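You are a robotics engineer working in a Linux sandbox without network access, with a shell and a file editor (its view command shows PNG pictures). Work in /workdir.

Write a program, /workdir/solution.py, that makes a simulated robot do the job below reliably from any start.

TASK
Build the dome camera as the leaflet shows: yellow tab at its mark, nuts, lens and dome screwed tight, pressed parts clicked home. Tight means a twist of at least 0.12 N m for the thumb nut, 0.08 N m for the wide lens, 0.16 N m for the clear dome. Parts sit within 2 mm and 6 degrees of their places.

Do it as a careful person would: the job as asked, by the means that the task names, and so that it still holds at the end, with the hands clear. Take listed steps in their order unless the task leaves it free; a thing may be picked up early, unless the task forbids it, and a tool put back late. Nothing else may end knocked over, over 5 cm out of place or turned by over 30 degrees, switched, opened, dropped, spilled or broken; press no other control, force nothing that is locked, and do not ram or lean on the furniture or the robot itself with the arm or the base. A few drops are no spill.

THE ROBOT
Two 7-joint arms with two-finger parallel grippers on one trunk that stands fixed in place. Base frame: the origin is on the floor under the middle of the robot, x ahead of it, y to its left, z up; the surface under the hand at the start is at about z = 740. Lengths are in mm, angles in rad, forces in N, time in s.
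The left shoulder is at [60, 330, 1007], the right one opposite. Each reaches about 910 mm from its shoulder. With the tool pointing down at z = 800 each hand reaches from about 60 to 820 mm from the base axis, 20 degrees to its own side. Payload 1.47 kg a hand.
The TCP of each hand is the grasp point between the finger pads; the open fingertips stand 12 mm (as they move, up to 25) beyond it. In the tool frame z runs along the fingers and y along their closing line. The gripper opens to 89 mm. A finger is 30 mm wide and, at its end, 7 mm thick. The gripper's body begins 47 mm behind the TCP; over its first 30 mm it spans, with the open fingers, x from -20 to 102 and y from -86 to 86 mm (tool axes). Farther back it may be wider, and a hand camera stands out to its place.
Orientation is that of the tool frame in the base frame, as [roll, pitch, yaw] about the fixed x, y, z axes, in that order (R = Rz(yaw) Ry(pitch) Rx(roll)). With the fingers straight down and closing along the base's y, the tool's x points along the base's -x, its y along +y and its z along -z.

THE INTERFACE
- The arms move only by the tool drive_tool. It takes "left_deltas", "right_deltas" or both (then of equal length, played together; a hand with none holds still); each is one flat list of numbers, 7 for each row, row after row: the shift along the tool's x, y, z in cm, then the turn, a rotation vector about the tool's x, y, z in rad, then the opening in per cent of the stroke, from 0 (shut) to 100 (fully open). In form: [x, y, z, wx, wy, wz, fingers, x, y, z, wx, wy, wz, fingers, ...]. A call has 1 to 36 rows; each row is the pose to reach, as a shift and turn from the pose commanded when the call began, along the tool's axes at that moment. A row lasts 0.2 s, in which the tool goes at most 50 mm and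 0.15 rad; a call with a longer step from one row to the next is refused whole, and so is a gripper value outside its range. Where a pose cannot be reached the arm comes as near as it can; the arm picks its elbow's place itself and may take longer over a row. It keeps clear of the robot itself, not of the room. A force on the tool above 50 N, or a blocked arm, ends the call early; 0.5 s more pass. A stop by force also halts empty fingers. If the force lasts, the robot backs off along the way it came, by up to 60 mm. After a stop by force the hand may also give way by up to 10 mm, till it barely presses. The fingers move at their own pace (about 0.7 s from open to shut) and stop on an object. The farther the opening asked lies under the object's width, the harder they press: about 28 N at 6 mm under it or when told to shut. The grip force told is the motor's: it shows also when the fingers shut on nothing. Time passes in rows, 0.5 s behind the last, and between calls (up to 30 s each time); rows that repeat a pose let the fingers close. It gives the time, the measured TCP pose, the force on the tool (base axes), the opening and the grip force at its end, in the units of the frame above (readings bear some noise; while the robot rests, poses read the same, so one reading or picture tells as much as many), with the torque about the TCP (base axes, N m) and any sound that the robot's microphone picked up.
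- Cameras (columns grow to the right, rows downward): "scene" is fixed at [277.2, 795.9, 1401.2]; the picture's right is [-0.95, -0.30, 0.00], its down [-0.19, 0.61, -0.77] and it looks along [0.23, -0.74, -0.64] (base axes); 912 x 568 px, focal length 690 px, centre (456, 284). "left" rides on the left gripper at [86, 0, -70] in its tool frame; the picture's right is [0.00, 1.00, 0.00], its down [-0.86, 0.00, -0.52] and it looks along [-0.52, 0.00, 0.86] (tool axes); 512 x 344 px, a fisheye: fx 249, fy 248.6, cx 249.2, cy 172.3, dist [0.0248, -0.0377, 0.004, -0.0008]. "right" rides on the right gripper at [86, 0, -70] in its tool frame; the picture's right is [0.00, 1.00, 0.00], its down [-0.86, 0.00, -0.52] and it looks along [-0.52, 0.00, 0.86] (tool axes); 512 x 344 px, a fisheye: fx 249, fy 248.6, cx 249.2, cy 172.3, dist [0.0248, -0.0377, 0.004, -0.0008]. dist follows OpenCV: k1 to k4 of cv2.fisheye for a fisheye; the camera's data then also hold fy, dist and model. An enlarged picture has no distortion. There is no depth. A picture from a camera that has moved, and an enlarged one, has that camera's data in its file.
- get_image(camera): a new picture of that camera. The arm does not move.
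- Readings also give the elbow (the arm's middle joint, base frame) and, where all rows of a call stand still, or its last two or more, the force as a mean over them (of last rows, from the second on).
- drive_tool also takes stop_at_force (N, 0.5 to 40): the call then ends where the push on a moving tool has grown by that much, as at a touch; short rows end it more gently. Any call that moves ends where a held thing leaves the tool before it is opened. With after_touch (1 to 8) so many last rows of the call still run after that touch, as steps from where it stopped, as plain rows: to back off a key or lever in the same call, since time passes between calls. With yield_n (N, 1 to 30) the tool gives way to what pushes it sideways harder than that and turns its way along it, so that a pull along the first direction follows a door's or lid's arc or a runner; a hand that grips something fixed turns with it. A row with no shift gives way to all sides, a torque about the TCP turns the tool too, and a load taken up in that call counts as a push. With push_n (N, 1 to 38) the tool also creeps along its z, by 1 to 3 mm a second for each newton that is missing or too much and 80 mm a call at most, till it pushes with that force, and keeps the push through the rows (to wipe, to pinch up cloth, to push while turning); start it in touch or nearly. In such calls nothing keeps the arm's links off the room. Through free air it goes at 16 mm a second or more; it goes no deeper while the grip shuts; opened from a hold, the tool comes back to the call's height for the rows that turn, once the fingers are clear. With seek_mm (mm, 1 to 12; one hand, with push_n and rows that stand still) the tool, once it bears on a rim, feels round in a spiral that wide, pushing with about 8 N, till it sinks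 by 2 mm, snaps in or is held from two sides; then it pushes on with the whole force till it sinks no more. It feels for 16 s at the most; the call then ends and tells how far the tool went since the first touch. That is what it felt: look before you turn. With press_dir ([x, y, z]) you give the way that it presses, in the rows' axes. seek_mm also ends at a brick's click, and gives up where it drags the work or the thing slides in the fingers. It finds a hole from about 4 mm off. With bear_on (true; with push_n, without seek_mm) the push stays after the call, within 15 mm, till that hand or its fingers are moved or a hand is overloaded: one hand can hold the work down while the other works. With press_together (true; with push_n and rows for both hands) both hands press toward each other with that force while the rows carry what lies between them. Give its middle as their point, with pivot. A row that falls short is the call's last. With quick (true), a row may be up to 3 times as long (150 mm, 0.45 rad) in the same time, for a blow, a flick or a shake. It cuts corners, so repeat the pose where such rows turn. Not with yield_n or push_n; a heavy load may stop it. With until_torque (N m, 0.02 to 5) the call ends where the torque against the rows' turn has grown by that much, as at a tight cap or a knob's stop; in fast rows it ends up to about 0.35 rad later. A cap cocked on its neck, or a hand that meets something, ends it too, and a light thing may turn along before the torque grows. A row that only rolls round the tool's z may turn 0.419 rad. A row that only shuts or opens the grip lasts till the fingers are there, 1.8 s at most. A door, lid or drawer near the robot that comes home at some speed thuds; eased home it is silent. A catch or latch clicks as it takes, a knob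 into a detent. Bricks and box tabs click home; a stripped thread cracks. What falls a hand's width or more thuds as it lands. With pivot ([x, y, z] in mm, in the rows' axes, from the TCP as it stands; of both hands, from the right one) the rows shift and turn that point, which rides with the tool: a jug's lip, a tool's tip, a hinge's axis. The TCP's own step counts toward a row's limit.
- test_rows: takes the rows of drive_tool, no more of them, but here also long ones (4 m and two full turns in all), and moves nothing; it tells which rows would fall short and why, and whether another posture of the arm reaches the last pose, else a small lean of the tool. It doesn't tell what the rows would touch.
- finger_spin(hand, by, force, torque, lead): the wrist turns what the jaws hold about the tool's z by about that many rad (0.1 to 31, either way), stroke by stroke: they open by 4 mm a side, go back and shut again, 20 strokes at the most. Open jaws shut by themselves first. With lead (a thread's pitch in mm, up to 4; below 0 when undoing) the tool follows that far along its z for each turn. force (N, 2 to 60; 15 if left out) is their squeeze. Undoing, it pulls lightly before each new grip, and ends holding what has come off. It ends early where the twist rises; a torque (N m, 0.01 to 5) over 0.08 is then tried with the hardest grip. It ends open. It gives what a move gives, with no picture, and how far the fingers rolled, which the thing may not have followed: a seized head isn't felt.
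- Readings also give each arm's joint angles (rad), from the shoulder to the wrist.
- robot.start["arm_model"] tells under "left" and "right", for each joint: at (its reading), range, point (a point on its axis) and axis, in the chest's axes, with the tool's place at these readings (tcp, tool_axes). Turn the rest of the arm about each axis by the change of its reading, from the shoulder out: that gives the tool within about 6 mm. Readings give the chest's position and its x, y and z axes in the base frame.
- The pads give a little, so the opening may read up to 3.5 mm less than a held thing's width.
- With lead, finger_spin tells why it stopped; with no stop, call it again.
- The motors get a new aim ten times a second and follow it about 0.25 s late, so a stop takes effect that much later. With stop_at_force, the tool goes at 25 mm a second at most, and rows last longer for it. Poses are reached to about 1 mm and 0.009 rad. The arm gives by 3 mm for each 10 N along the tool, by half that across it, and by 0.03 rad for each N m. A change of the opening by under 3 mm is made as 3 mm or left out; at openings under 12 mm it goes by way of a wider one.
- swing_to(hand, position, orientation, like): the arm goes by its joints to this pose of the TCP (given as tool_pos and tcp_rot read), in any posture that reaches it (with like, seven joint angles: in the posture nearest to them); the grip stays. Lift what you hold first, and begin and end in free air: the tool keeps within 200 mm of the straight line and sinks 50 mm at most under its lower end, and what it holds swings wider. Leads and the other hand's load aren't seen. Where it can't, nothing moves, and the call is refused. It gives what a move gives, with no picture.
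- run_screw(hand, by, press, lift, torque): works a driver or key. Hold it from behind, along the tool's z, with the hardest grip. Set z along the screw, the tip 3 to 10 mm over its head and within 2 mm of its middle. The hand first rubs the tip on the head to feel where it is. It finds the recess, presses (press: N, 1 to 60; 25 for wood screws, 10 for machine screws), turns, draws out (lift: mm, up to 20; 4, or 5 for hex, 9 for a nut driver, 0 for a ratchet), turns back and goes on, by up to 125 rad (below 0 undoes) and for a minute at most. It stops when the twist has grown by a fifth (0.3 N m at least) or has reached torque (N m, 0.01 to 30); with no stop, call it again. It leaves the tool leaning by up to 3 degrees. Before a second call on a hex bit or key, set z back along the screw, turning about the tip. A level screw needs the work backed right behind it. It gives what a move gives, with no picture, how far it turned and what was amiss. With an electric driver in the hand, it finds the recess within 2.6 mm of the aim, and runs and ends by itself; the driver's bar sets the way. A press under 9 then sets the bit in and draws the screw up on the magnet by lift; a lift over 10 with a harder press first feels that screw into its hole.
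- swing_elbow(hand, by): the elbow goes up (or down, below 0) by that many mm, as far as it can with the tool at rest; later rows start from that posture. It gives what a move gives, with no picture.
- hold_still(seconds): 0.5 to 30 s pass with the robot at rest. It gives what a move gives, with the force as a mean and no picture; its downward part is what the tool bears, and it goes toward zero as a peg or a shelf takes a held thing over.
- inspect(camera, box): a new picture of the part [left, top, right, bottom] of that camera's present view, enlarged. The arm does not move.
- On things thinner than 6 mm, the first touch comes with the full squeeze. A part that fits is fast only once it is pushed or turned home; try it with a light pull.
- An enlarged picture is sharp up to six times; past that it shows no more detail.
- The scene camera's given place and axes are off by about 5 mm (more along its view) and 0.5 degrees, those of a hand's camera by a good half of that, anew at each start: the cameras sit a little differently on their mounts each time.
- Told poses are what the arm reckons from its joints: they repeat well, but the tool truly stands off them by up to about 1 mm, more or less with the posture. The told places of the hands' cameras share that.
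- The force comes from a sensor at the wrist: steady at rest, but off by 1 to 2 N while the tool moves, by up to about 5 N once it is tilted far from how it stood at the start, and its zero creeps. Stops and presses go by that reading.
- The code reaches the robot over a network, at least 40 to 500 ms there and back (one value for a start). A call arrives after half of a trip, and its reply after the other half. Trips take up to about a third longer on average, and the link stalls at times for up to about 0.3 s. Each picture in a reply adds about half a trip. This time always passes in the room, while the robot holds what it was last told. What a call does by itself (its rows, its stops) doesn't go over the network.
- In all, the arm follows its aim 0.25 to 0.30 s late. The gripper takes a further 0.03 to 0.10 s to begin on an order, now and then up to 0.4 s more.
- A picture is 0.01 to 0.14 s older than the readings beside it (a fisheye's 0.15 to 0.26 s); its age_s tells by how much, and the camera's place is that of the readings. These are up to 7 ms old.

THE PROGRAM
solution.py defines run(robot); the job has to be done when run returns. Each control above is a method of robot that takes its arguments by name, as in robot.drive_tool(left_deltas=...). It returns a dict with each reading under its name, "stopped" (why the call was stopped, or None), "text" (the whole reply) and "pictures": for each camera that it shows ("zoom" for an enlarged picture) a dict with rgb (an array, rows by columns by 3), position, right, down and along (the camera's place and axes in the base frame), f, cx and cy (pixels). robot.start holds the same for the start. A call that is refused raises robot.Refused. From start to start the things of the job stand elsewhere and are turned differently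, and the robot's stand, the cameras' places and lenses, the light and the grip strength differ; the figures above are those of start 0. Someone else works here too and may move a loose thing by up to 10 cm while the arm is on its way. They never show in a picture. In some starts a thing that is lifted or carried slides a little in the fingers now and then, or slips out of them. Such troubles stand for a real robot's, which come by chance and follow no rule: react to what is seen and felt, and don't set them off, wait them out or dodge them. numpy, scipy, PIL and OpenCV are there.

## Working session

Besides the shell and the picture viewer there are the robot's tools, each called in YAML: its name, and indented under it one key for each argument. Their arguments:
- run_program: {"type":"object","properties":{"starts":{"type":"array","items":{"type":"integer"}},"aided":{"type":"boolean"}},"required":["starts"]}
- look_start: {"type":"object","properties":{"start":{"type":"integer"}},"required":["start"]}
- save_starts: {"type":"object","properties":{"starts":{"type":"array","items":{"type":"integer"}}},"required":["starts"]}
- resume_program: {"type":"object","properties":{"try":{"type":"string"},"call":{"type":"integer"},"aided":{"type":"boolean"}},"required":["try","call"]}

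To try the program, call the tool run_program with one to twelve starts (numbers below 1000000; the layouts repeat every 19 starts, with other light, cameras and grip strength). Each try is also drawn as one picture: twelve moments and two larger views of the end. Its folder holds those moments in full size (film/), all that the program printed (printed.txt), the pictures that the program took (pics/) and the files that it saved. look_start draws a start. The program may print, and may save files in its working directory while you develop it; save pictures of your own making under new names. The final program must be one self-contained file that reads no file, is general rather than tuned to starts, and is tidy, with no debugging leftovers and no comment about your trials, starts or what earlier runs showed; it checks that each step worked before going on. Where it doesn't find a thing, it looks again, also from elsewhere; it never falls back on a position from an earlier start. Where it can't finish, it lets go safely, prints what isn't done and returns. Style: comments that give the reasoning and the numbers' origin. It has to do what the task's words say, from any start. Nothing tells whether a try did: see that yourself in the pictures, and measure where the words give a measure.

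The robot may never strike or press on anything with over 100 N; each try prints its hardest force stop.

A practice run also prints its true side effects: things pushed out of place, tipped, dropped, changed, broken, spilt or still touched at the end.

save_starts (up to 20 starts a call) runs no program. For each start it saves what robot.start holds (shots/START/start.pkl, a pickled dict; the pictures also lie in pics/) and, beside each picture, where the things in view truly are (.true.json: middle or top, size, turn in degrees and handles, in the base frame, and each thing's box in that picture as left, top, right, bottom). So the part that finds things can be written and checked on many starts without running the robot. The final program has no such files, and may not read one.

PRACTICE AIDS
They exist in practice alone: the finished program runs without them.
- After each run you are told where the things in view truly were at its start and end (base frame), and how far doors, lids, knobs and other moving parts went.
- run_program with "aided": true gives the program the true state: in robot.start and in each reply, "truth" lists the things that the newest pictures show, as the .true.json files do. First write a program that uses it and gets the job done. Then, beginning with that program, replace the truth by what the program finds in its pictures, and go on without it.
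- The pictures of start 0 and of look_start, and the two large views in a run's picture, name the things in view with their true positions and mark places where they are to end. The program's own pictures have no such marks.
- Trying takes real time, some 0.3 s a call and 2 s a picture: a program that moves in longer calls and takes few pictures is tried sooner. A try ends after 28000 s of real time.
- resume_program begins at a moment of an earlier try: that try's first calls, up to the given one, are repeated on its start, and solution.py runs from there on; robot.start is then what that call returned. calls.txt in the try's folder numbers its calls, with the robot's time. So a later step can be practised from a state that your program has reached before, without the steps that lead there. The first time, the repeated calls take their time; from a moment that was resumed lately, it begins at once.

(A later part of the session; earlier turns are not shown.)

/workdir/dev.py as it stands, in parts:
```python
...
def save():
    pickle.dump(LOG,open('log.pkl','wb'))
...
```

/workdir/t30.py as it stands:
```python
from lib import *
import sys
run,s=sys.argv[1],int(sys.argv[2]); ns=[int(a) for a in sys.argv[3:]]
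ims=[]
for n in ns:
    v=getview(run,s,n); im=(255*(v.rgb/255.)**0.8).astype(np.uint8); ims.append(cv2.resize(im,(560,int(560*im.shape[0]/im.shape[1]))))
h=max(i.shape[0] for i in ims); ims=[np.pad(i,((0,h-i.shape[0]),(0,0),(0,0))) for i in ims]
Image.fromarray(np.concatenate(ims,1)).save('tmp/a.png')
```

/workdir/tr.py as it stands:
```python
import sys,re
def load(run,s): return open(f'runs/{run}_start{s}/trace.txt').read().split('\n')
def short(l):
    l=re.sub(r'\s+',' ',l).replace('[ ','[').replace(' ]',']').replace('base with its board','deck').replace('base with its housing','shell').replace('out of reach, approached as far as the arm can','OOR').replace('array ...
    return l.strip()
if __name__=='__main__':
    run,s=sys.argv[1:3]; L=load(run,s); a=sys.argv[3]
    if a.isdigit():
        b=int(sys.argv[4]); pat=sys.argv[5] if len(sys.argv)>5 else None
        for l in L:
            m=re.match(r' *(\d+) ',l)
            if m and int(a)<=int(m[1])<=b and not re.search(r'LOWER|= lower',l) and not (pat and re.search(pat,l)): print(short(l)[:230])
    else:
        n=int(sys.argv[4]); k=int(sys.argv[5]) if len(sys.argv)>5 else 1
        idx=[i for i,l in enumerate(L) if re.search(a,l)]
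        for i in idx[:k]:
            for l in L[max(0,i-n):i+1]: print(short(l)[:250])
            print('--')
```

```bash
cd /workdir && python3 tr.py 038 47 690 702 | cut -c1-220;  python3 tr.py 038 47 752 757 | cut -c1-220; python3 tr.py 038 53 596 612 | cut -c1-220; grep -h "PICK.*card.*lean0.96" runs/038_start*/trace.txt | cut -c14-170
```

```text
690 1329.2 . R 5 [539.8 -138.5 827.4] y1.95 l0.01 w1.51 s-0.06 g23.5/0 [-0.2 0.4 -0.2]
690 1329.2 TROUBLE do the thumb nut does not get tight
690 1329.2 WITHDRAW
691 1330.1 . L 1 [461.6 -40.3 845.6] y0.70 l0.52 w-1.97 s-0.27 g0.0/22 [-1. 0.4 1.4]
692 1331.8 . L 5 [447.2 -23.6 885.1] y0.70 l0.52 w-1.98 s-0.28 g0.0/22 [-1. 0.5 1.2]
693 1333.0 . R 1 [539.8 -138.4 827.2] y1.95 l0.01 w1.51 s-0.06 g31.7/0 [-0.2 0.5 -0.1]
694 1334.7 . R 5 [540. -138.8 872.1] y1.95 l0.01 w1.53 s-0.04 g31.7/0 [-0.3 0.4 -0.2]
695 1339.5 . L 20 [378.7 379.9 980.5] y2.39 l0.00 w-0.84 s0.07 g0.0/22 [-0.9 0.4 1.3]
696 1342.7 . R 11 [380.7 -379.5 980.8] y2.03 l0.00 w1.14 s0.18 g31.7/0 [-0.2 0.5 0.1]
696 1342.7 DO radio card@[0. -35.8 16.7] 0
696 1342.7 STAND_CARD radio card[609. 14. 748.]
696 1342.7 RELAY Plan(118.5 right radio card[609. 14. 748.] y1.65 held[0. 0. 26.87] lean0.00 -> ([500., 60., 748.]), -2.12))
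696 1342.7 PICK Plan(118.5 right radio card[609. 14. 748.] y1.65 held[0. 0. 26.87] lean0.00 -> ([500., 60., 748.]), -2.12))
697 1346.8 . R 15 [608.3 13.3 826.8] y-3.06 l0.01 w0.46 s-0.02 g31.7/0 [-0.3 0.3 -0.1]
698 1346.8 FIT radio card view 698 [607.23 13.46 748.38] yaw 95.1 lean 0.000 sup 0.90 n 132 moved [-1.47 -0.26 0.2] 0.7 true-fit [-0.23 -0.46 -0.38] yaw -0.1
698 1346.8 CLOSE_ON right [607.23 13.46 775.25] y5.1 21.700
699 1348.4 . R 2 [607.1 13.4 827.2] y-3.06 l0.01 w0.45 s-0.02 g31.7/0 [-0.2 0.5 -0.1]
700 1351.4 . R 12 [607.3 13.4 783.6] y-3.06 l0.00 w0.45 s-0.03 g28.8/0 [-0.2 -0.3 1.] stop_=4 STOP row 11: force
701 1352.6 . R 3 [607.3 14. 783.6] y-3.06 l0.00 w0.45 s-0.03 g28.8/0 [-0.6 0.1 1.] stop_=6 STOP row 3: force
701 1352.6 TROUBLE close_on the fingers do not get round the part
701 1352.6 WITHDRAW
702 1353.7 . R 1 [607.3 14. 783.6] y-3.06 l0.00 w0.45 s-0.03 g36.7/0 [-0.2 0.4 0.2]
752 1469.8 . SWING left [0.11 0.74 0.58 1.46 -0.43 1.06 -2.29] -> [0.51 0.66 0.03 1.48 -0.01 1.01 -2.52] want [0.53 0.68 0. 1.49 0.01 0.97 -2.54] [-0.2 -0.2 0.4]
753 1470.9 . L 2 [601.6 14.1 826.7] y0.09 l0.01 w-2.52 s0.01 g29.5/0 [-0.7 0.4 1.3]
754 1470.9 FIT radio card view 754 [606.39 13.02 747.9] yaw 94.8 lean 0.000 sup 0.86 n 132 moved [-2.39 -0.62 -0.26] 0.2 true-fit [0.61 -0.02 0.1] yaw 0.2
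754 1470.9 CLOSE_ON left [598.42 12.35 774.77] y-175.2 21.700
755 1472.5 . L 2 [598.4 11.9 826.3] y0.09 l0.00 w-2.51 s0.01 g29.5/0 [-0.5 0.8 1.3]
756 1475.5 . L 12 [598.3 12.5 781.5] y0.09 l0.00 w-2.50 s0.02 g29.5/0 [-0.6 1. 1.7] stop_=4 STOP row 12: force
757 1476.8 . L 3 [598.2 11.4 781.7] y0.09 l0.00 w-2.50 s0.02 g29.5/0 [-0.9 1.3 2.2] stop_=6 STOP row 3: force
757 1476.8 TROUBLE close_on the fingers do not get round the part
757 1476.8 WITHDRAW
596 1356.6 . L 1 [586.2 -30.2 788.7] y-2.46 l0.00 w1.38 s0.10 g15.2/28 [1.3 0.1 0.8]
597 1358.5 . L 5 [586.9 -32.3 788.7] y-2.81 l0.01 w1.07 s0.13 g14.4/28 [-0.8 1.8 0.2]
597 1358.5 twist 0.006
598 1360.5 . L 5 [587.8 -35. 788.9] y-3.12 l0.01 w0.78 s0.16 g14.8/28 [2. 2.2 0.3]
598 1360.5 twist 0.179
599 1361.9 . L 1 [587.8 -35. 789.] y-3.13 l0.01 w0.77 s0.15 g23.6/0 [0.5 0.4 0.7]
600 1364.4 . R 8 [467.6 -73.1 847.4] y-1.24 l0.52 w-0.45 s0.89 g0.0/23 [0.1 0.3 0.5]
600 1364.4 = tighten 0.189
601 1365.5 . L 1 [587.9 -35. 788.9] y-3.13 l0.01 w0.77 s0.15 g23.6/0 [0.5 0.5 0.7]
602 1367.5 . L 5 [587.5 -35.1 826.5] y-3.13 l0.00 w0.77 s0.15 g23.6/0 [0.8 0.5 0.2]
602 1367.5 FIND_FITTED left thumb nut@[29.55 -23.1 16.7]
603 1371.5 . R 15 [380.1 -379.9 980.7] y-2.13 l0.00 w-0.94 s0.23 g0.0/22 [-0.1 -0.2 0.6]
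604 1373.2 . SWING right [0.35 -0.57 -0.43 2.47 -0.24 1.21 -0.94] -> [-0.15 -0.52 0. 2.48 -0. 1.17 -1.16] want [-0.15 -0.51 0. 2.48 -0. 1.17 -1.16] [0. 0.4 -0.5]
605 1375.1 . L 5 [544.4 -35.3 826.9] y-3.13 l0.00 w0.82 s0.16 g23.6/0 [0.5 0.7 0.6]
606 1375.1 FIT deck view 606 [545.84 -46.15 739.54] yaw 53.7 lean 0.000 sup 0.50 n 448 moved [2.01 0.78 0.29] -3.3 true-fit [-0.84 0.15 0.46] yaw 1.3
607 1375.1 FIT thumb nut view 607 [581.64 -35.16 756.87] yaw 53.7 lean 0.005 sup 0.89 n 135 moved [2.34 -0.43 0.92] -3.3 true-fit [-0.64 -0.84 0.13] yaw -114.7
607 1375.1 = find_fitted [0.48 0.74 0.63] y0.0
607 1375.1 DO radio card@[0. -35.8 16.7] 0
607 1375.1 STAND_CARD radio card[423. 299. 748.]
607 1375.1 RELAY Plan(45.9 left radio card[423. 299. 748.] y-0.63 held[12. 0. 26.87] lean0.00 -> ([400., 200., 748.]), -1.94))
607 1375.1 PICK Plan(45.9 left radio card[423. 299. 748.] y-0.63 held[12. 0. 26.87] lean0.00 -> ([400., 200., 748.]), -1.94))
608 1381.6 . L 12 [415.4 289.4 826.2] y-2.20 l0.01 w1.04 s-0.02 g29.6/0 [0.4 0.5 0.5]
609 1381.6 FIT radio card view 609 [424.96 298.59 747.99] yaw -36.0 lean 0.000 sup 0.86 n 132 moved [1.74 -0.34 -0.26] -0.1 true-fit [0.04 -0.59 0.01] yaw 0.0
609 1381.6 CLOSE_ON left [417.9 288.88 774.86] y54.0 21.700
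610 1383.7 . L 2 [418.6 288.2 826.3] y-2.20 l0.00 w1.04 s-0.02 g29.6/0 [0.4 0.6 0.6]
611 1387.0 . L 12 [417.9 289.2 775.5] y-2.20 l0.00 w1.07 s0.01 g29.6/0 [0.6 0.8 0.9] stop_=4
612 1388.3 . L 1 [418. 289.1 774.2] y-2.20 l0.01 w1.06 s0.00 g0.0/23 [0.6 0.6 0.7]
612 1388.3 TROUBLE close_on the fingers do not get round the part
612 1388.3 WITHDRAW
  PICK Plan(0.0 left radio card[360.  60. 740.] y-2.30 held[-15.1   0.   28.2] lean0.96 -> None)
  PICK Plan(0.0 right radio card[410. -70. 748.] y-0.93 held[-15.1   0.   28.2] lean0.96 -> None)
  PICK Plan(0.0 left radio card[460. 170. 740.] y-1.95 held[-15.1   0.   28.2] lean0.96 -> None)
  PICK Plan(0.0 left radio card[390. -10. 740.] y-2.37 held[-15.1   0.   28.2] lean0.96 -> None)
  PICK Plan(0.0 right radio card[430. -20. 740.] y-0.87 held[-15.1   0.   28.2] lean0.96 -> None)
  PICK Plan(0.0 left radio card[400. 200. 748.] y-1.94 held[-15.1   0.   28.2] lean0.96 -> None)
  PICK Plan(0.0 right radio card[430. -40. 740.] y-0.91 held[-15.1   0.   28.2] lean0.96 -> None)
```

```bash
cd /workdir && python3 t30.py 038 47 698 754 && cp tmp/a.png tmp/b.png && python3 t30.py 038 53 609 && python3 -c "
from PIL import Image
a=Image.open('/workdir/tmp/b.png'); b=Image.open('/workdir/tmp/a.png'); c=Image.new('RGB',(a.width+b.width,a.height)); c.paste(a,(0,0)); c.paste(b,(a.width,0)); c.save('/workdir/tmp/a.png')"; python3 tr.py 038 53 613 680 "\. [LR] |SWING" | cut -c1-260 | head -12
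```

```text
615 1394.1 SURVEY
657 1478.4 LEARN 12 missing [] work ([546.05, -48.01, 739.88]), 0.95) leaflet [((732.0), -0.09)] trays 2
657 1478.4 dome[607. -277.]0.78 liner[402. -29.]0.75 card[392. 239.]0.74 capsule[473. 104.]0.95 housing[557. -406.]0.91 seal[379. -171.]0.89 lens[330. -291.]0.69 ring[409. -323.]0.66 module[599. 131.]0.65 microphone[304. 229.]0.67
657 1478.4 DO radio card@[0. -35.8 16.7] 0
657 1478.4 STAND_CARD radio card[392. 239. 748.]
657 1478.4 RELAY Plan(0.4 left radio card[392. 239. 748.] y-0.66 held[0. 0. 26.87] lean0.00 -> ([400., 200., 748.]), -1.94))
657 1478.4 PICK Plan(0.4 left radio card[392. 239. 748.] y-0.66 held[0. 0. 26.87] lean0.00 -> ([400., 200., 748.]), -1.94))
663 1509.0 FIT radio card view 663 [392.69 239.75 747.96] yaw -37.7 lean 0.000 sup 0.83 n 132 moved [0.53 0.52 -0.04] 0.3 true-fit [-0.69 -0.75 0.04] yaw -0.3
663 1509.0 CLOSE_ON left [392.69 239.75 774.83] y52.3 21.700
667 1517.3 PUT_DOWN left [400. 200. 748.] y-110.9
672 1528.2 = relay radio card[400. 200. 748.]
672 1528.2 PICK Plan(0.0 left radio card[400. 200. 748.] y-1.94 held[-15.1 0. 28.2] lean0.96 -> None)
```

View /workdir/tmp/a.png

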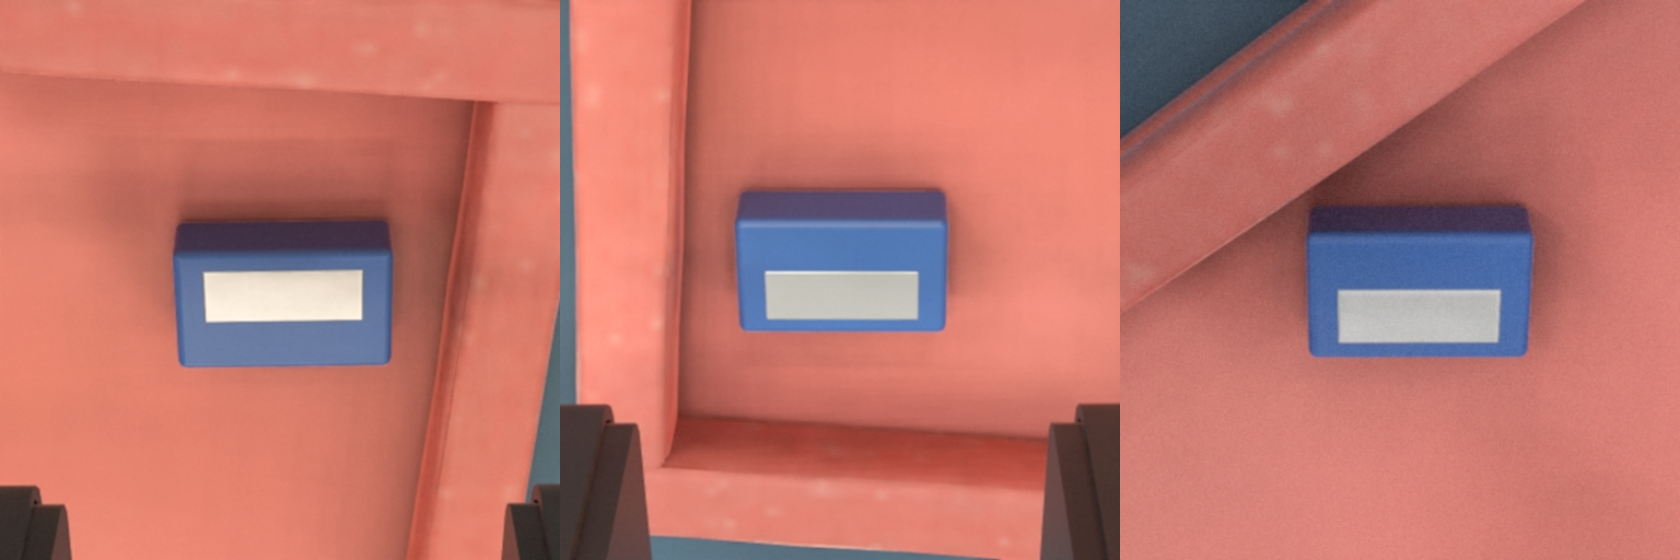

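```bash
cd /workdir && python3 tr.py 038 50 "TROUBLE pick" 11 | cut -c1-250;  python3 tr.py 038 53 "TROUBLE hold_down" 13 | cut -c1-250; python3 tr.py 038 52 "TROUBLE find_work" 6 | cut -c1-200;  python3 tr.py 038 47 "TROUBLE find_work" 6 | cut -c1-200; python3 tr.py 038 47 "TROUBLE find_part" 8 | cut -c1-220
```

```text
177 355.4 FIT base view 177 [590.71 10.13 739.6] yaw -179.3 lean 0.000 sup 0.86 n 336 moved [0.77 -0.02 0.32] -0.3 true-fit [0.29 -0.13 0.4] yaw 0.3
178 355.4 FIT spacer sleeve view 178 [560.8 33.57 743.14] yaw -179.3 lean 0.003 sup 0.82 n 125 moved [0.8 0.84 -0.73] -0.3 true-fit [-0.8 -0.57 0.86] yaw 91.3
178 355.4 = find_fitted [0.08 -0.7 -1.06] y0.0
178 355.4 DO board@[0 0 15] 0
178 355.4 RELAY Plan(4.7 left board[764. 241. 749.] y-2.73 held[10.78 -0. 38.67] lean0.20 -> ([490., 70., 740.]), 3.14))
178 355.4 PICK Plan(4.7 left board[764. 241. 749.] y-2.73 held[10.78 -0. 38.67] lean0.20 -> ([490., 70., 740.]), 3.14))
179 368.1 . L 25 [729.8 199. 827.3] y2.58 l0.16 w-0.41 s-0.04 g40.1/0 [0.2 0. -0.4] left hand OOR: row 20 (row 20: the arm is stretched; short by 9.0 mm and 0.087 rad)
180 369.2 . L 25 [729.2 200.6 827.6] y2.65 l0.16 w-0.35 s-0.04 g39.4/0 [0.5 0. 0.3] left hand OOR: row 2 (row 2: the arm is stretched; short by 2.0 mm and 0.07 rad)
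181 370.3 . L 24 [728.4 201.4 826.9] y2.72 l0.16 w-0.28 s-0.05 g39.4/0 [0.3 0.3 -0.2] left hand OOR: row 2 (row 2: the arm is stretched; short by 3.0 mm and 0.07 rad)
182 371.8 . L 24 [728.8 202.7 827.1] y2.79 l0.16 w-0.20 s-0.04 g39.4/0 [0.3 0.6 -0.4] left hand OOR: row 2 (row 2: the arm is stretched; short by 2.0 mm and 0.052 rad)
183 372.9 . L 23 [728.5 203.6 826.6] y2.86 l0.16 w-0.13 s-0.04 g39.4/0 [0.4 0.6 -0.1] left hand OOR: row 2 (row 2: the arm is stretched; short by 2.0 mm and 0.052 rad)
183 372.9 TROUBLE pick the left hand does not reach its place
--
348 804.6 . L 1 [594.7 -15.6 787.6] y-1.73 l0.00 w1.86 s-0.13 g15.2/28 [0.6 1.1 0.6]
348 804.6 HOLD_DOWN right 1.064
349 810.1 . R 23 [378.9 -380.3 979.1] y-0.51 l0.52 w-2.52 s0.27 g0.0/22 [-0.2 -0.1 0.]
350 811.5 . R 2 [378.9 -380.5 1022.7] y-0.51 l0.52 w-2.49 s0.30 g0.0/22 [-0.4 -0.2 0.1]
351 813.4 . SWING right [0.7 -1.09 -0.88 2.51 -0.35 1.19 -2.49] -> [0.02 -0.67 -0.42 2.52 0.27 1.17 -3.06] want [-0.47 -0.57 -0.02 2.59 0.56 1.17 -3.05] [0.5 0.2 -0.8]
352 814.7 . R 2 [377.8 -380.5 979.6] y-0.51 l0.52 w-3.06 s-0.28 g0.0/23 [-0.3 -0.3 0.4]
353 816.0 . R 2 [378.4 -381.1 986.7] y-0.51 l0.52 w-3.04 s-0.25 g0.0/23 [-0.3 -0.4 0.2]
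354 817.2 . SWING right [0.13 -0.69 -0.54 2.61 0.2 1.05 -3.04] -> [0.11 -0.68 -0.52 2.61 0.22 1.05 -3.05] want [-0.47 -0.57 -0.02 2.59 0.56 1.17 -3.05] [0. -0.1 0.]
355 818.5 . R 2 [378.1 -380.5 979.6] y-0.51 l0.52 w-3.06 s-0.27 g0.0/23 [-0.1 -0.1 0.4]
356 821.6 . R 10 [534.2 -128.5 854.4] y-0.81 l0.52 w-2.86 s-0.93 g0.0/22 [-0.4 -0.5 0.1]
357 823.2 . R 3 [534.4 -128.6 855.8] y-0.68 l0.52 w-3.01 s-0.95 g0.0/23 [-0.6 -0.4 0.1]
358 824.9 . SWING right [0.92 0.16 -0.52 2.34 1.07 0.35 -3.01] -> [0.36 0.14 0.04 2.36 0.94 0.28 -2.92] want [0.39 0.14 0.01 2.36 0.95 0.29 -2.93] [0.4 -0.2 0.2]
359 826.4 . R 3 [534.3 -128.7 854.5] y-0.61 l0.52 w-3.00 s-0.87 g0.0/23 [-0.3 -0.2 0.1]
359 826.4 TROUBLE hold_down the right hand does not reach its place
--
927 1846.2 = insert True
928 1847.4 . R 1 [606.7 3.8 803.8] y-1.53 l0.00 w-0.99 s0.07 g62.0/0 [-0.3 -0.6 -0.5]
929 1849.2 . R 5 [606.9 3.5 841.2] y-1.53 l0.00 w-0.99 s0.07 g62.0/0 [-0.3 -0.5 -0.6]
929 1849.2 FIND_FITTED right housing@[0 0 4]
930 1851.0 . R 5 [608.3 -29.9 840.7] y-1.53 l0.00 w-1.04 s0.07 g62.0/0 [-0.3 -0.5 -0.8]
931 1851.0 FIT shell view 931 [606.43 4.37 740.73] yaw 77.4 lean 0.001 sup 0.29 n 146 moved [0.26 0.19 -0.85] -0.0 true-fit [-0.43 -1.37 -0.73] yaw -0.4
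931 1851.0 TROUBLE find_work the shell is not where it was
--
1268 2437.3 = insert True
1269 2438.5 . R 1 [517.2 -104.2 803.5] y-2.32 l0.01 w-0.40 s-0.04 g62.4/0 [-1.1 -0.2 0.1]
1270 2440.3 . R 5 [517. -104.6 840.1] y-2.32 l0.01 w-0.39 s-0.03 g62.4/0 [-1. -0.2 0.]
1270 2440.3 FIND_FITTED right housing@[0 0 4]
1271 2442.1 . R 5 [492.7 -129.9 839.7] y-2.32 l0.00 w-0.40 s-0.01 g62.4/0 [-1.1 0.1 0.]
1272 2442.1 FIT shell view 1272 [516.78 -103.74 740.63] yaw -12.5 lean 0.000 sup 0.31 n 146 moved [-0.16 0.46 0.26] -0.0 true-fit [-0.78 -1.26 -0.63] yaw -1.5
1272 2442.1 TROUBLE find_work the shell is not where it was
--
1137 2178.2 = find_fitted [-0. -0.65 -0.23] y0.0
1137 2178.2 DO light seal@[0 0 53] 3
1137 2178.2 PICK Plan(63.6 right light seal[324. -478. 740.] y2.62 held[-19.25 -17. 28.59] lean0.79 -> ([516.6 , -103.89, 800.98]), -2.86))
1138 2184.6 . R 15 [309.3 -488.5 826.6] y2.61 l0.79 w2.15 s2.19 g10.3/0 [-0.8 0.4 -0.4]
1139 2186.1 . R 4 [309.5 -488.7 947.] y2.61 l0.79 w2.08 s2.12 g10.3/0 [-1. 0.2 -0.5]
1140 2188.3 . SWING right [-0.94 -0.78 -0.06 2.88 -2.39 -0.43 2.08] -> [-2.04 -1.11 0.67 3.01 -1.67 -1.22 1.42] want [-0.67 0.03 0. 3.16 -0.13 -0.99 -0.03] [-0.1 -0.4 0.4]
1141 2191.3 . R 4 [309.8 -488.6 826.] y2.62 l0.79 w2.19 s2.24 g10.3/0 [-1.1 0.2 -0.2]
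1142 2191.3 FIT light seal view 1142 [324.06 -475.89 739.99] yaw 150.0 lean 0.000 sup 0.34 n 83 moved [-0.12 2.23 -0.31] 0.0 true-fit [-2.06 -2.11 0.01] yaw 133.0
1142 2191.3 TROUBLE find_part the light seal is not where it was
--
```

```bash
cd /workdir && ls && wc -l src/* && cat mk.sh
```

```text
__pycache__
ba.py
dev.py
e1.py
e10.py
e11.py
e12.py
e13.py
e14.py
e15.py
e16.py
e17.py
e18.py
e2.py
e3.py
e4.py
e5.py
e6.py
e7.py
e8.py
e9.py
ed.py
lib.py
mk.sh
mock.py
mont.py
pics
pr.py
rd.py
res.sh
runs
shots
solution.py
src
start0
sv.py
t1.py
t10.py
t11.py
t12.py
t13.py
t14.py
t15.py
t16.py
t17.py
t18.py
t19.py
t2.py
t20.py
t21.py
t22.py
t23.py
t24.py
t25.py
t26.py
t27.py
t28.py
t29.py
t3.py
t30.py
t31.py
t4.py
t5.py
t6.py
t7.py
t8.py
t9.py
tmp
tools.py
tr.py
tv.py
tw.py
xcfg.py
xdev.py
xexp.py
xlog.py
xres.py
   12 src/a_head.py
  345 src/b_geom.py
  157 src/c_shapes.py
  332 src/d_hand.py
  187 src/e_find.py
  198 src/f_bench.py
  531 src/g_job.py
 1762 total
#!/bin/sh
cd /workdir
cat src/[a-y]*.py "$@" > /workdir/solution.py
python3 -m py_compile solution.py
```

```bash
cd /workdir && cat src/a_head.py src/b_geom.py
```

```text
"""Builds the dome camera in the twelve steps of its leaflet."""
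import contextlib
import copy
import math
import re
from collections import namedtuple

import cv2
import numpy as np
from scipy.optimize import least_squares
from scipy.spatial.transform import Rotation

# ----------------------------------------------------------------------------------------------
# Frames and pictures
# ----------------------------------------------------------------------------------------------
UP = np.array([0.0, 0.0, 1.0])


def unit(v):
    return v / np.maximum(np.linalg.norm(v, axis=-1, keepdims=True), 1e-12)


def wrap(angle):
    return (angle + math.pi) % math.tau - math.pi


def heading(v):
    return math.atan2(v[1], v[0])


def level(angle):
    return np.array([math.cos(angle), math.sin(angle), 0.0])


def apart(a, b):
    """Distance seen from above."""
    return math.hypot(a[0] - b[0], a[1] - b[1])


def turn(rotvec):
    return cv2.Rodrigues(np.asarray(rotvec, float))[0]


def turn_of(matrix):
    return Rotation.from_matrix(matrix).as_rotvec()


class Pose:
    """A place and a set of axes; `a * b` is b given in a's frame."""

    def __init__(self, at=(0, 0, 0), axes=None):
        self.at = np.array(at, float)
        self.axes = np.eye(3) if axes is None else axes

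    @classmethod
    def upright(cls, at, yaw=0.0):
        return cls(at, turn(yaw * UP))

    def __mul__(self, other):
        return Pose(self.outer(other.at), self.axes @ other.axes)

    def inverse(self):
        return Pose(-self.at @ self.axes, self.axes.T)

    def outer(self, points):
        return np.asarray(points, float) @ self.axes.T + self.at

    def inner(self, points):
        return (np.asarray(points, float) - self.at) @ self.axes

    def shifted(self, by):
        return Pose(self.at + by, self.axes)

    def at_height(self, z):
        return Pose((*self.at[:2], z), self.axes)

    def swung(self, point, angle):
        """This pose turned about the upright line through a point."""
        spin = turn(angle * UP)
        return Pose(point + spin @ (self.at - point), spin @ self.axes)

    @property
    def yaw(self):
        return heading(self.axes[:, 0])

    @property
    def lean(self):
        return math.acos(min(1.0, abs(self.axes[2, 2])))


class View:
    """An enlarged (undistorted) picture with the pose of its camera."""

    def __init__(self, picture, camera, blinds=()):
        self.rgb = picture["rgb"]
        self.f = picture["f"]
        self.centre = np.array([picture["cx"], picture["cy"]])
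        self.camera = camera
        self.blinds = list(blinds)
        self._smooth = {}

    @property
    def eye(self):
        return self.camera.at

    def project(self, points):
        q = self.camera.inner(points)
        return self.centre + self.f * q[..., :2] / np.maximum(q[..., 2:], 1.0)

    def on_level(self, pixels, z):
        q = (np.asarray(pixels, float) - self.centre) / self.f
        ray = np.concatenate([q, np.ones_like(q[..., :1])], -1) @ self.camera.axes.T
        return self.eye + ray * (z - self.eye[2]) / ray[..., 2:]

    def px_per_mm(self, point):
        return self.f / self.camera.inner(point)[2]

    def holds(self, pixels, margin=3):
        limit = np.array(self.rgb.shape[1::-1]) - 1 - margin
        return ((pixels >= margin) & (pixels <= limit)).all(-1)

    def colours(self, pixels, blur=1.0):
        """The smoothed picture at an array of pixel places (rows x columns x 2)."""
        if blur not in self._smooth:
            self._smooth[blur] = cv2.GaussianBlur(self.rgb.astype(np.float32), (0, 0), blur)
        return cv2.remap(self._smooth[blur], pixels.astype(np.float32), None, cv2.INTER_LINEAR,
                         borderMode=cv2.BORDER_REPLICATE)

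    def behind(self, blinds):
        """The same picture, with more things known to stand in the way."""
        view = copy.copy(self)
        view.blinds, view._smooth = [*self.blinds, *blinds], {}
        return view

    def sees(self, points, blinds=()):
        clear = self.holds(self.project(points))
        for blind in [*self.blinds, *blinds]:
            clear &= ~blind.hides(self.eye, points)
        return clear


def _span(start, step, low, high):
    """The stretch of t over which start + t * step lies between low and high."""
    step = np.where(np.abs(step) < 1e-9, 1e-9, step)
    a, b = (low - start) / step, (high - start) / step
    return np.minimum(a, b), np.maximum(a, b)


def _outside(excess):
    return np.linalg.norm(np.maximum(excess, 0), axis=-1) + np.minimum(excess.max(-1), 0)


class Box(namedtuple("Box", "pose low high")):
    def hides(self, eye, points):
        start = self.pose.inner(eye)
        enter, leave = _span(start, self.pose.inner(points) - start, np.array(self.low), np.array(self.high))
        return np.maximum(enter.max(-1), 0) < np.minimum(leave.min(-1), 0.995)

    def distance(self, points):
        """How far points are from the box; below zero inside it."""
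        q = self.pose.inner(points)
        return _outside(np.maximum(self.low - q, q - self.high))


class Drum(namedtuple("Drum", "pose radius low high")):
    def hides(self, eye, points):
        start = self.pose.inner(eye)
        step = self.pose.inner(points) - start
        enter, leave = _span(start[2], step[..., 2], self.low, self.high)
        a = np.maximum((step[..., :2] ** 2).sum(-1), 1e-9)
        b = step[..., :2] @ start[:2]
        root = np.sqrt(np.maximum(b * b - a * (start[:2] @ start[:2] - self.radius ** 2), 0))
        enter, leave = np.maximum(enter, (-b - root) / a), np.minimum(leave, (-b + root) / a)
        return np.maximum(enter, 0) < np.minimum(leave, 0.995)

    def distance(self, points):
        q = self.pose.inner(points)
        return _outside(np.stack([np.hypot(q[..., 0], q[..., 1]) - self.radius,
                                  np.maximum(self.low - q[..., 2], q[..., 2] - self.high)], -1))


# ----------------------------------------------------------------------------------------------
# Fitting the outline of a known shape to a picture
# ----------------------------------------------------------------------------------------------
# Each kind of edge gives points on it, its direction there and the side that counts as outside,
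# all in the shape's own frame. `sign` is +1 where that side is the brighter one, -1 where it is
# the darker one and 0 where this depends on what lies behind.
class Rim(namedtuple("Rim", "radius z arc sign at", defaults=((-180, 180), 0, (0, 0)))):
    """A level circle; its arc counts in degrees from the side that faces the camera."""

    def points(self, eye):
        first, last = np.radians(self.arc)
        count = int(np.clip(8 * (last - first) * self.radius ** 0.3, 8, 70))
        angle = heading(eye[:2] - self.at) + first + (last - first) * (np.arange(count) + 0.5) / count
        out = np.stack([np.cos(angle), np.sin(angle), 0 * angle], 1)
        return out * self.radius + (*self.at, self.z), np.cross(UP, out), out


class Flanks(namedtuple("Flanks", "radius low high sign at", defaults=(0, (0, 0)))):
    """The two straight edges that an upright cylinder shows."""

    def points(self, eye):
        to_eye = eye[:2] - self.at
        half = math.acos(min(1.0, self.radius / np.linalg.norm(to_eye)))
        count = 10 if half > 1.0 else 0
        out = np.repeat([level(heading(to_eye) + half), level(heading(to_eye) - half)], count, 0)
        z = np.tile(np.linspace(self.low, self.high, count), 2)
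        return out * self.radius + (*self.at, 0) + np.outer(z, UP), np.tile(UP, (2 * count, 1)), out


class Line(namedtuple("Line", "start end out sign", defaults=(0,))):
    def points(self, eye):
        along = np.subtract(self.end, self.start)
        count = 12
        return (np.linspace(self.start, self.end, count), np.tile(unit(along), (count, 1)),
                np.tile(np.array(self.out, float), (count, 1)))


def polygon(corners, z, sign=0, trim=0.15):
    """The sides of a level polygon, without their rounded ends."""
    corners = np.array([(x, y, z) for x, y in corners], float)
    lines = []
    for a, b in zip(corners, np.roll(corners, -1, 0)):
        out = unit(np.cross(b - a, UP))
        out *= np.sign(out @ (a - corners.mean(0)))
        lines.append(Line(a + trim * (b - a), b - trim * (b - a), out, sign))
    return lines


Shape = namedtuple("Shape", "edges bulk", defaults=((),))  # bulk: (x, y, radius, low, high) drums
Marks = namedtuple("Marks", "points pixels normals signs groups")
Fit = namedtuple("Fit", "pose support count")


def bulk_of(shape, pose, margin=0.0):
    return [Drum(pose * Pose((x, y, 0)), radius + margin, low - margin, high + margin)
            for x, y, radius, low, high in shape.bulk]


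def outline(view, shape, pose):
    """The points of a shape's edges that this picture can show."""
    eye = pose.inner(view.eye)
    pieces = [edge.points(eye) for edge in shape.edges]
    points, along, out = (np.concatenate(p) for p in zip(*pieces))
    groups = np.repeat(np.arange(len(pieces)), [len(p[0]) for p in pieces])
    keep = view.sees(pose.outer(points), bulk_of(shape, pose, -0.4))
    points, along, out, groups = points[keep], along[keep], out[keep], groups[keep]
    pixels = view.project(pose.outer(points))
    normals = unit(view.project(pose.outer(points + 0.1 * along)) - pixels)[:, ::-1] * (1, -1)
    normals *= np.sign(((view.project(pose.outer(points + 0.1 * out)) - pixels) * normals).sum(1))[:, None]
    return Marks(points, pixels, normals, np.array([e.sign for e in shape.edges])[groups], groups)


def contrast(step, signs):
    """How strong a colour step is, given which way its brightness has to go."""
    size = np.linalg.norm(step, axis=-1)
    return np.where(signs * step.sum(-1) < 0, 0.0, size)


def edge_score(view, marks, shifts, blur):
    """How well the outline lies on edges for each of some shifts in the picture (0 to 1)."""
    if not len(marks.points):
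        return np.zeros(len(shifts))
    places = marks.pixels[:, None] + shifts[None]
    across = blur * marks.normals[:, None]
    step = view.colours(places + across, blur) - view.colours(places - across, blur)
    aside = across[..., ::-1] * (1, -1)
    slant = np.linalg.norm(view.colours(places + aside, blur) - view.colours(places - aside, blur), axis=-1)
    size = np.maximum(contrast(step, marks.signs[:, None]) - slant, 0)
    return (size / (size + 10)).mean(0)


def slide_onto(view, shape, pose, reach):
    """Shifts a shape, at its height and by up to `reach` mm, to where its outline fits best."""
    for _ in range(2):
        marks = outline(view, shape, pose)
        if len(marks.points) < 12:
            return pose
        middle = pose.outer(marks.points.mean(0))
        span = reach * view.px_per_mm(middle)
        pace = max(1.0, round(span / 10) / 2)
        grid = np.arange(-math.ceil(span / pace), math.ceil(span / pace) + 1) * pace
        shifts = np.stack(np.meshgrid(grid, grid), -1).reshape(-1, 2)
        shifts = shifts[np.linalg.norm(shifts, axis=1) <= span + pace]
        best = shifts[np.argmax(edge_score(view, marks, shifts, max(1.0, 0.6 * pace)))]
        pose = pose.shifted(view.on_level(view.project(middle) + best, middle[2]) - middle)
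        reach = max(0.8, 0.25 * reach)
    return pose


def best_of(view, shape, poses):
    """Of some poses, that at which a shape's outline fits best, to about half a millimetre."""
    blur = max(1.0, round(0.6 * view.px_per_mm(poses[0].at)) / 2)
    return max(poses, key=lambda p: edge_score(view, outline(view, shape, p), np.zeros((1, 2)), blur)[0])


def turn_onto(view, shape, pose, reach):
    """Turns an upright shape, by up to `reach` rad, to where its outline fits best."""
    return best_of(view, shape, [pose.swung(pose.at, angle) for angle in np.arange(-reach, reach + 0.01, 0.02)])


def trace(view, marks, window):
    """For each point, how far off (px, along its normal) the edge lies, and how strong it is."""
    offsets = np.arange(-math.ceil(2 * window) - 2, math.ceil(2 * window) + 3) / 2
    colours = view.colours(marks.pixels[:, None] + offsets[None, :, None] * marks.normals[:, None])
    size = contrast(colours[:, 2:] - colours[:, :-2], marks.signs[:, None])
    a, b, c = size[:, :-2], size[:, 1:-1], size[:, 2:]
    offsets = offsets[2:-2]
    # Of several edges in the window, a near one wins over a somewhat stronger far one.
    merit = np.where((b >= a) & (b >= c), b, 0) * np.exp(-0.7 * (offsets / window) ** 2)
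    row, best = np.arange(len(b)), merit.argmax(1)
    a, b, c = a[row, best], b[row, best], c[row, best]
    fine = 0.25 * (a - c) / np.minimum(a - 2 * b + c, -1e-6)
    return offsets[best] + np.clip(fine, -0.25, 0.25), np.where(merit[row, best] > 0, b, 0)


def settle(sights, pose, slack, windows=(1.0, 0.6, 0.4, 0.4), prior=None):
    """Least-squares fit of one pose to the edges near the outlines of some (view, shape) pairs.

    `slack` says how far the pose may plausibly lie from `prior` (by default the pose given): mm
    along and rad about the frame's axes. The support is the share of the outline found on an edge.
    """
    prior = prior or pose
    slack = np.array(slack, float)

    def moved(x):
        return Pose(prior.at + x[:3] * slack[:3], turn(x[3:] * slack[3:]) @ prior.axes)

    def misses(x):
        pose = moved(x)
        return np.concatenate([((view.project(pose.outer(marks.points)) - found) * marks.normals).sum(1) / scale
                               for view, marks, found, scale in traced])

    x = np.r_[pose.at - prior.at, turn_of(pose.axes @ prior.axes.T)] / slack
    for window in windows:
        traced, size, pixel = [], [], []
        for view, shape in sights:
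            marks = outline(view, shape, moved(x))
            if len(marks.points):
                scale = view.px_per_mm(moved(x).outer(marks.points.mean(0)))
                offset, strength = trace(view, marks, max(window * scale, 1.5))
                traced.append((view, marks, marks.pixels + offset[:, None] * marks.normals, scale))
                size += list(strength)
                pixel += [1 / scale] * len(strength)
        if len(size) < 12:
            return Fit(moved(x), 0.0, 0)
        size, pixel = np.array(size), np.array(pixel)
        # Neighbouring points share their errors, so each counts as good to 0.25 mm only.
        weight = np.where(size > 1.5, size / (size + 4), 0) / 0.25
        spread = np.maximum(0.25 * window, 0.5 * pixel)
        for _ in range(4):
            miss = misses(x)
            slope = np.stack([misses(x + 1e-3 * e) - miss for e in np.eye(6)], 1) / 1e-3
            trust = weight ** 2 / (1 + (miss / spread) ** 2)
            x = x - np.linalg.solve(slope.T @ (slope * trust[:, None]) + np.eye(6), slope.T @ (trust * miss) + x)
    on_edge = (size > 1.5) & (np.abs(misses(x)) < np.maximum(0.2, pixel))
    return Fit(moved(x), float(on_edge.mean()), len(on_edge))
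```

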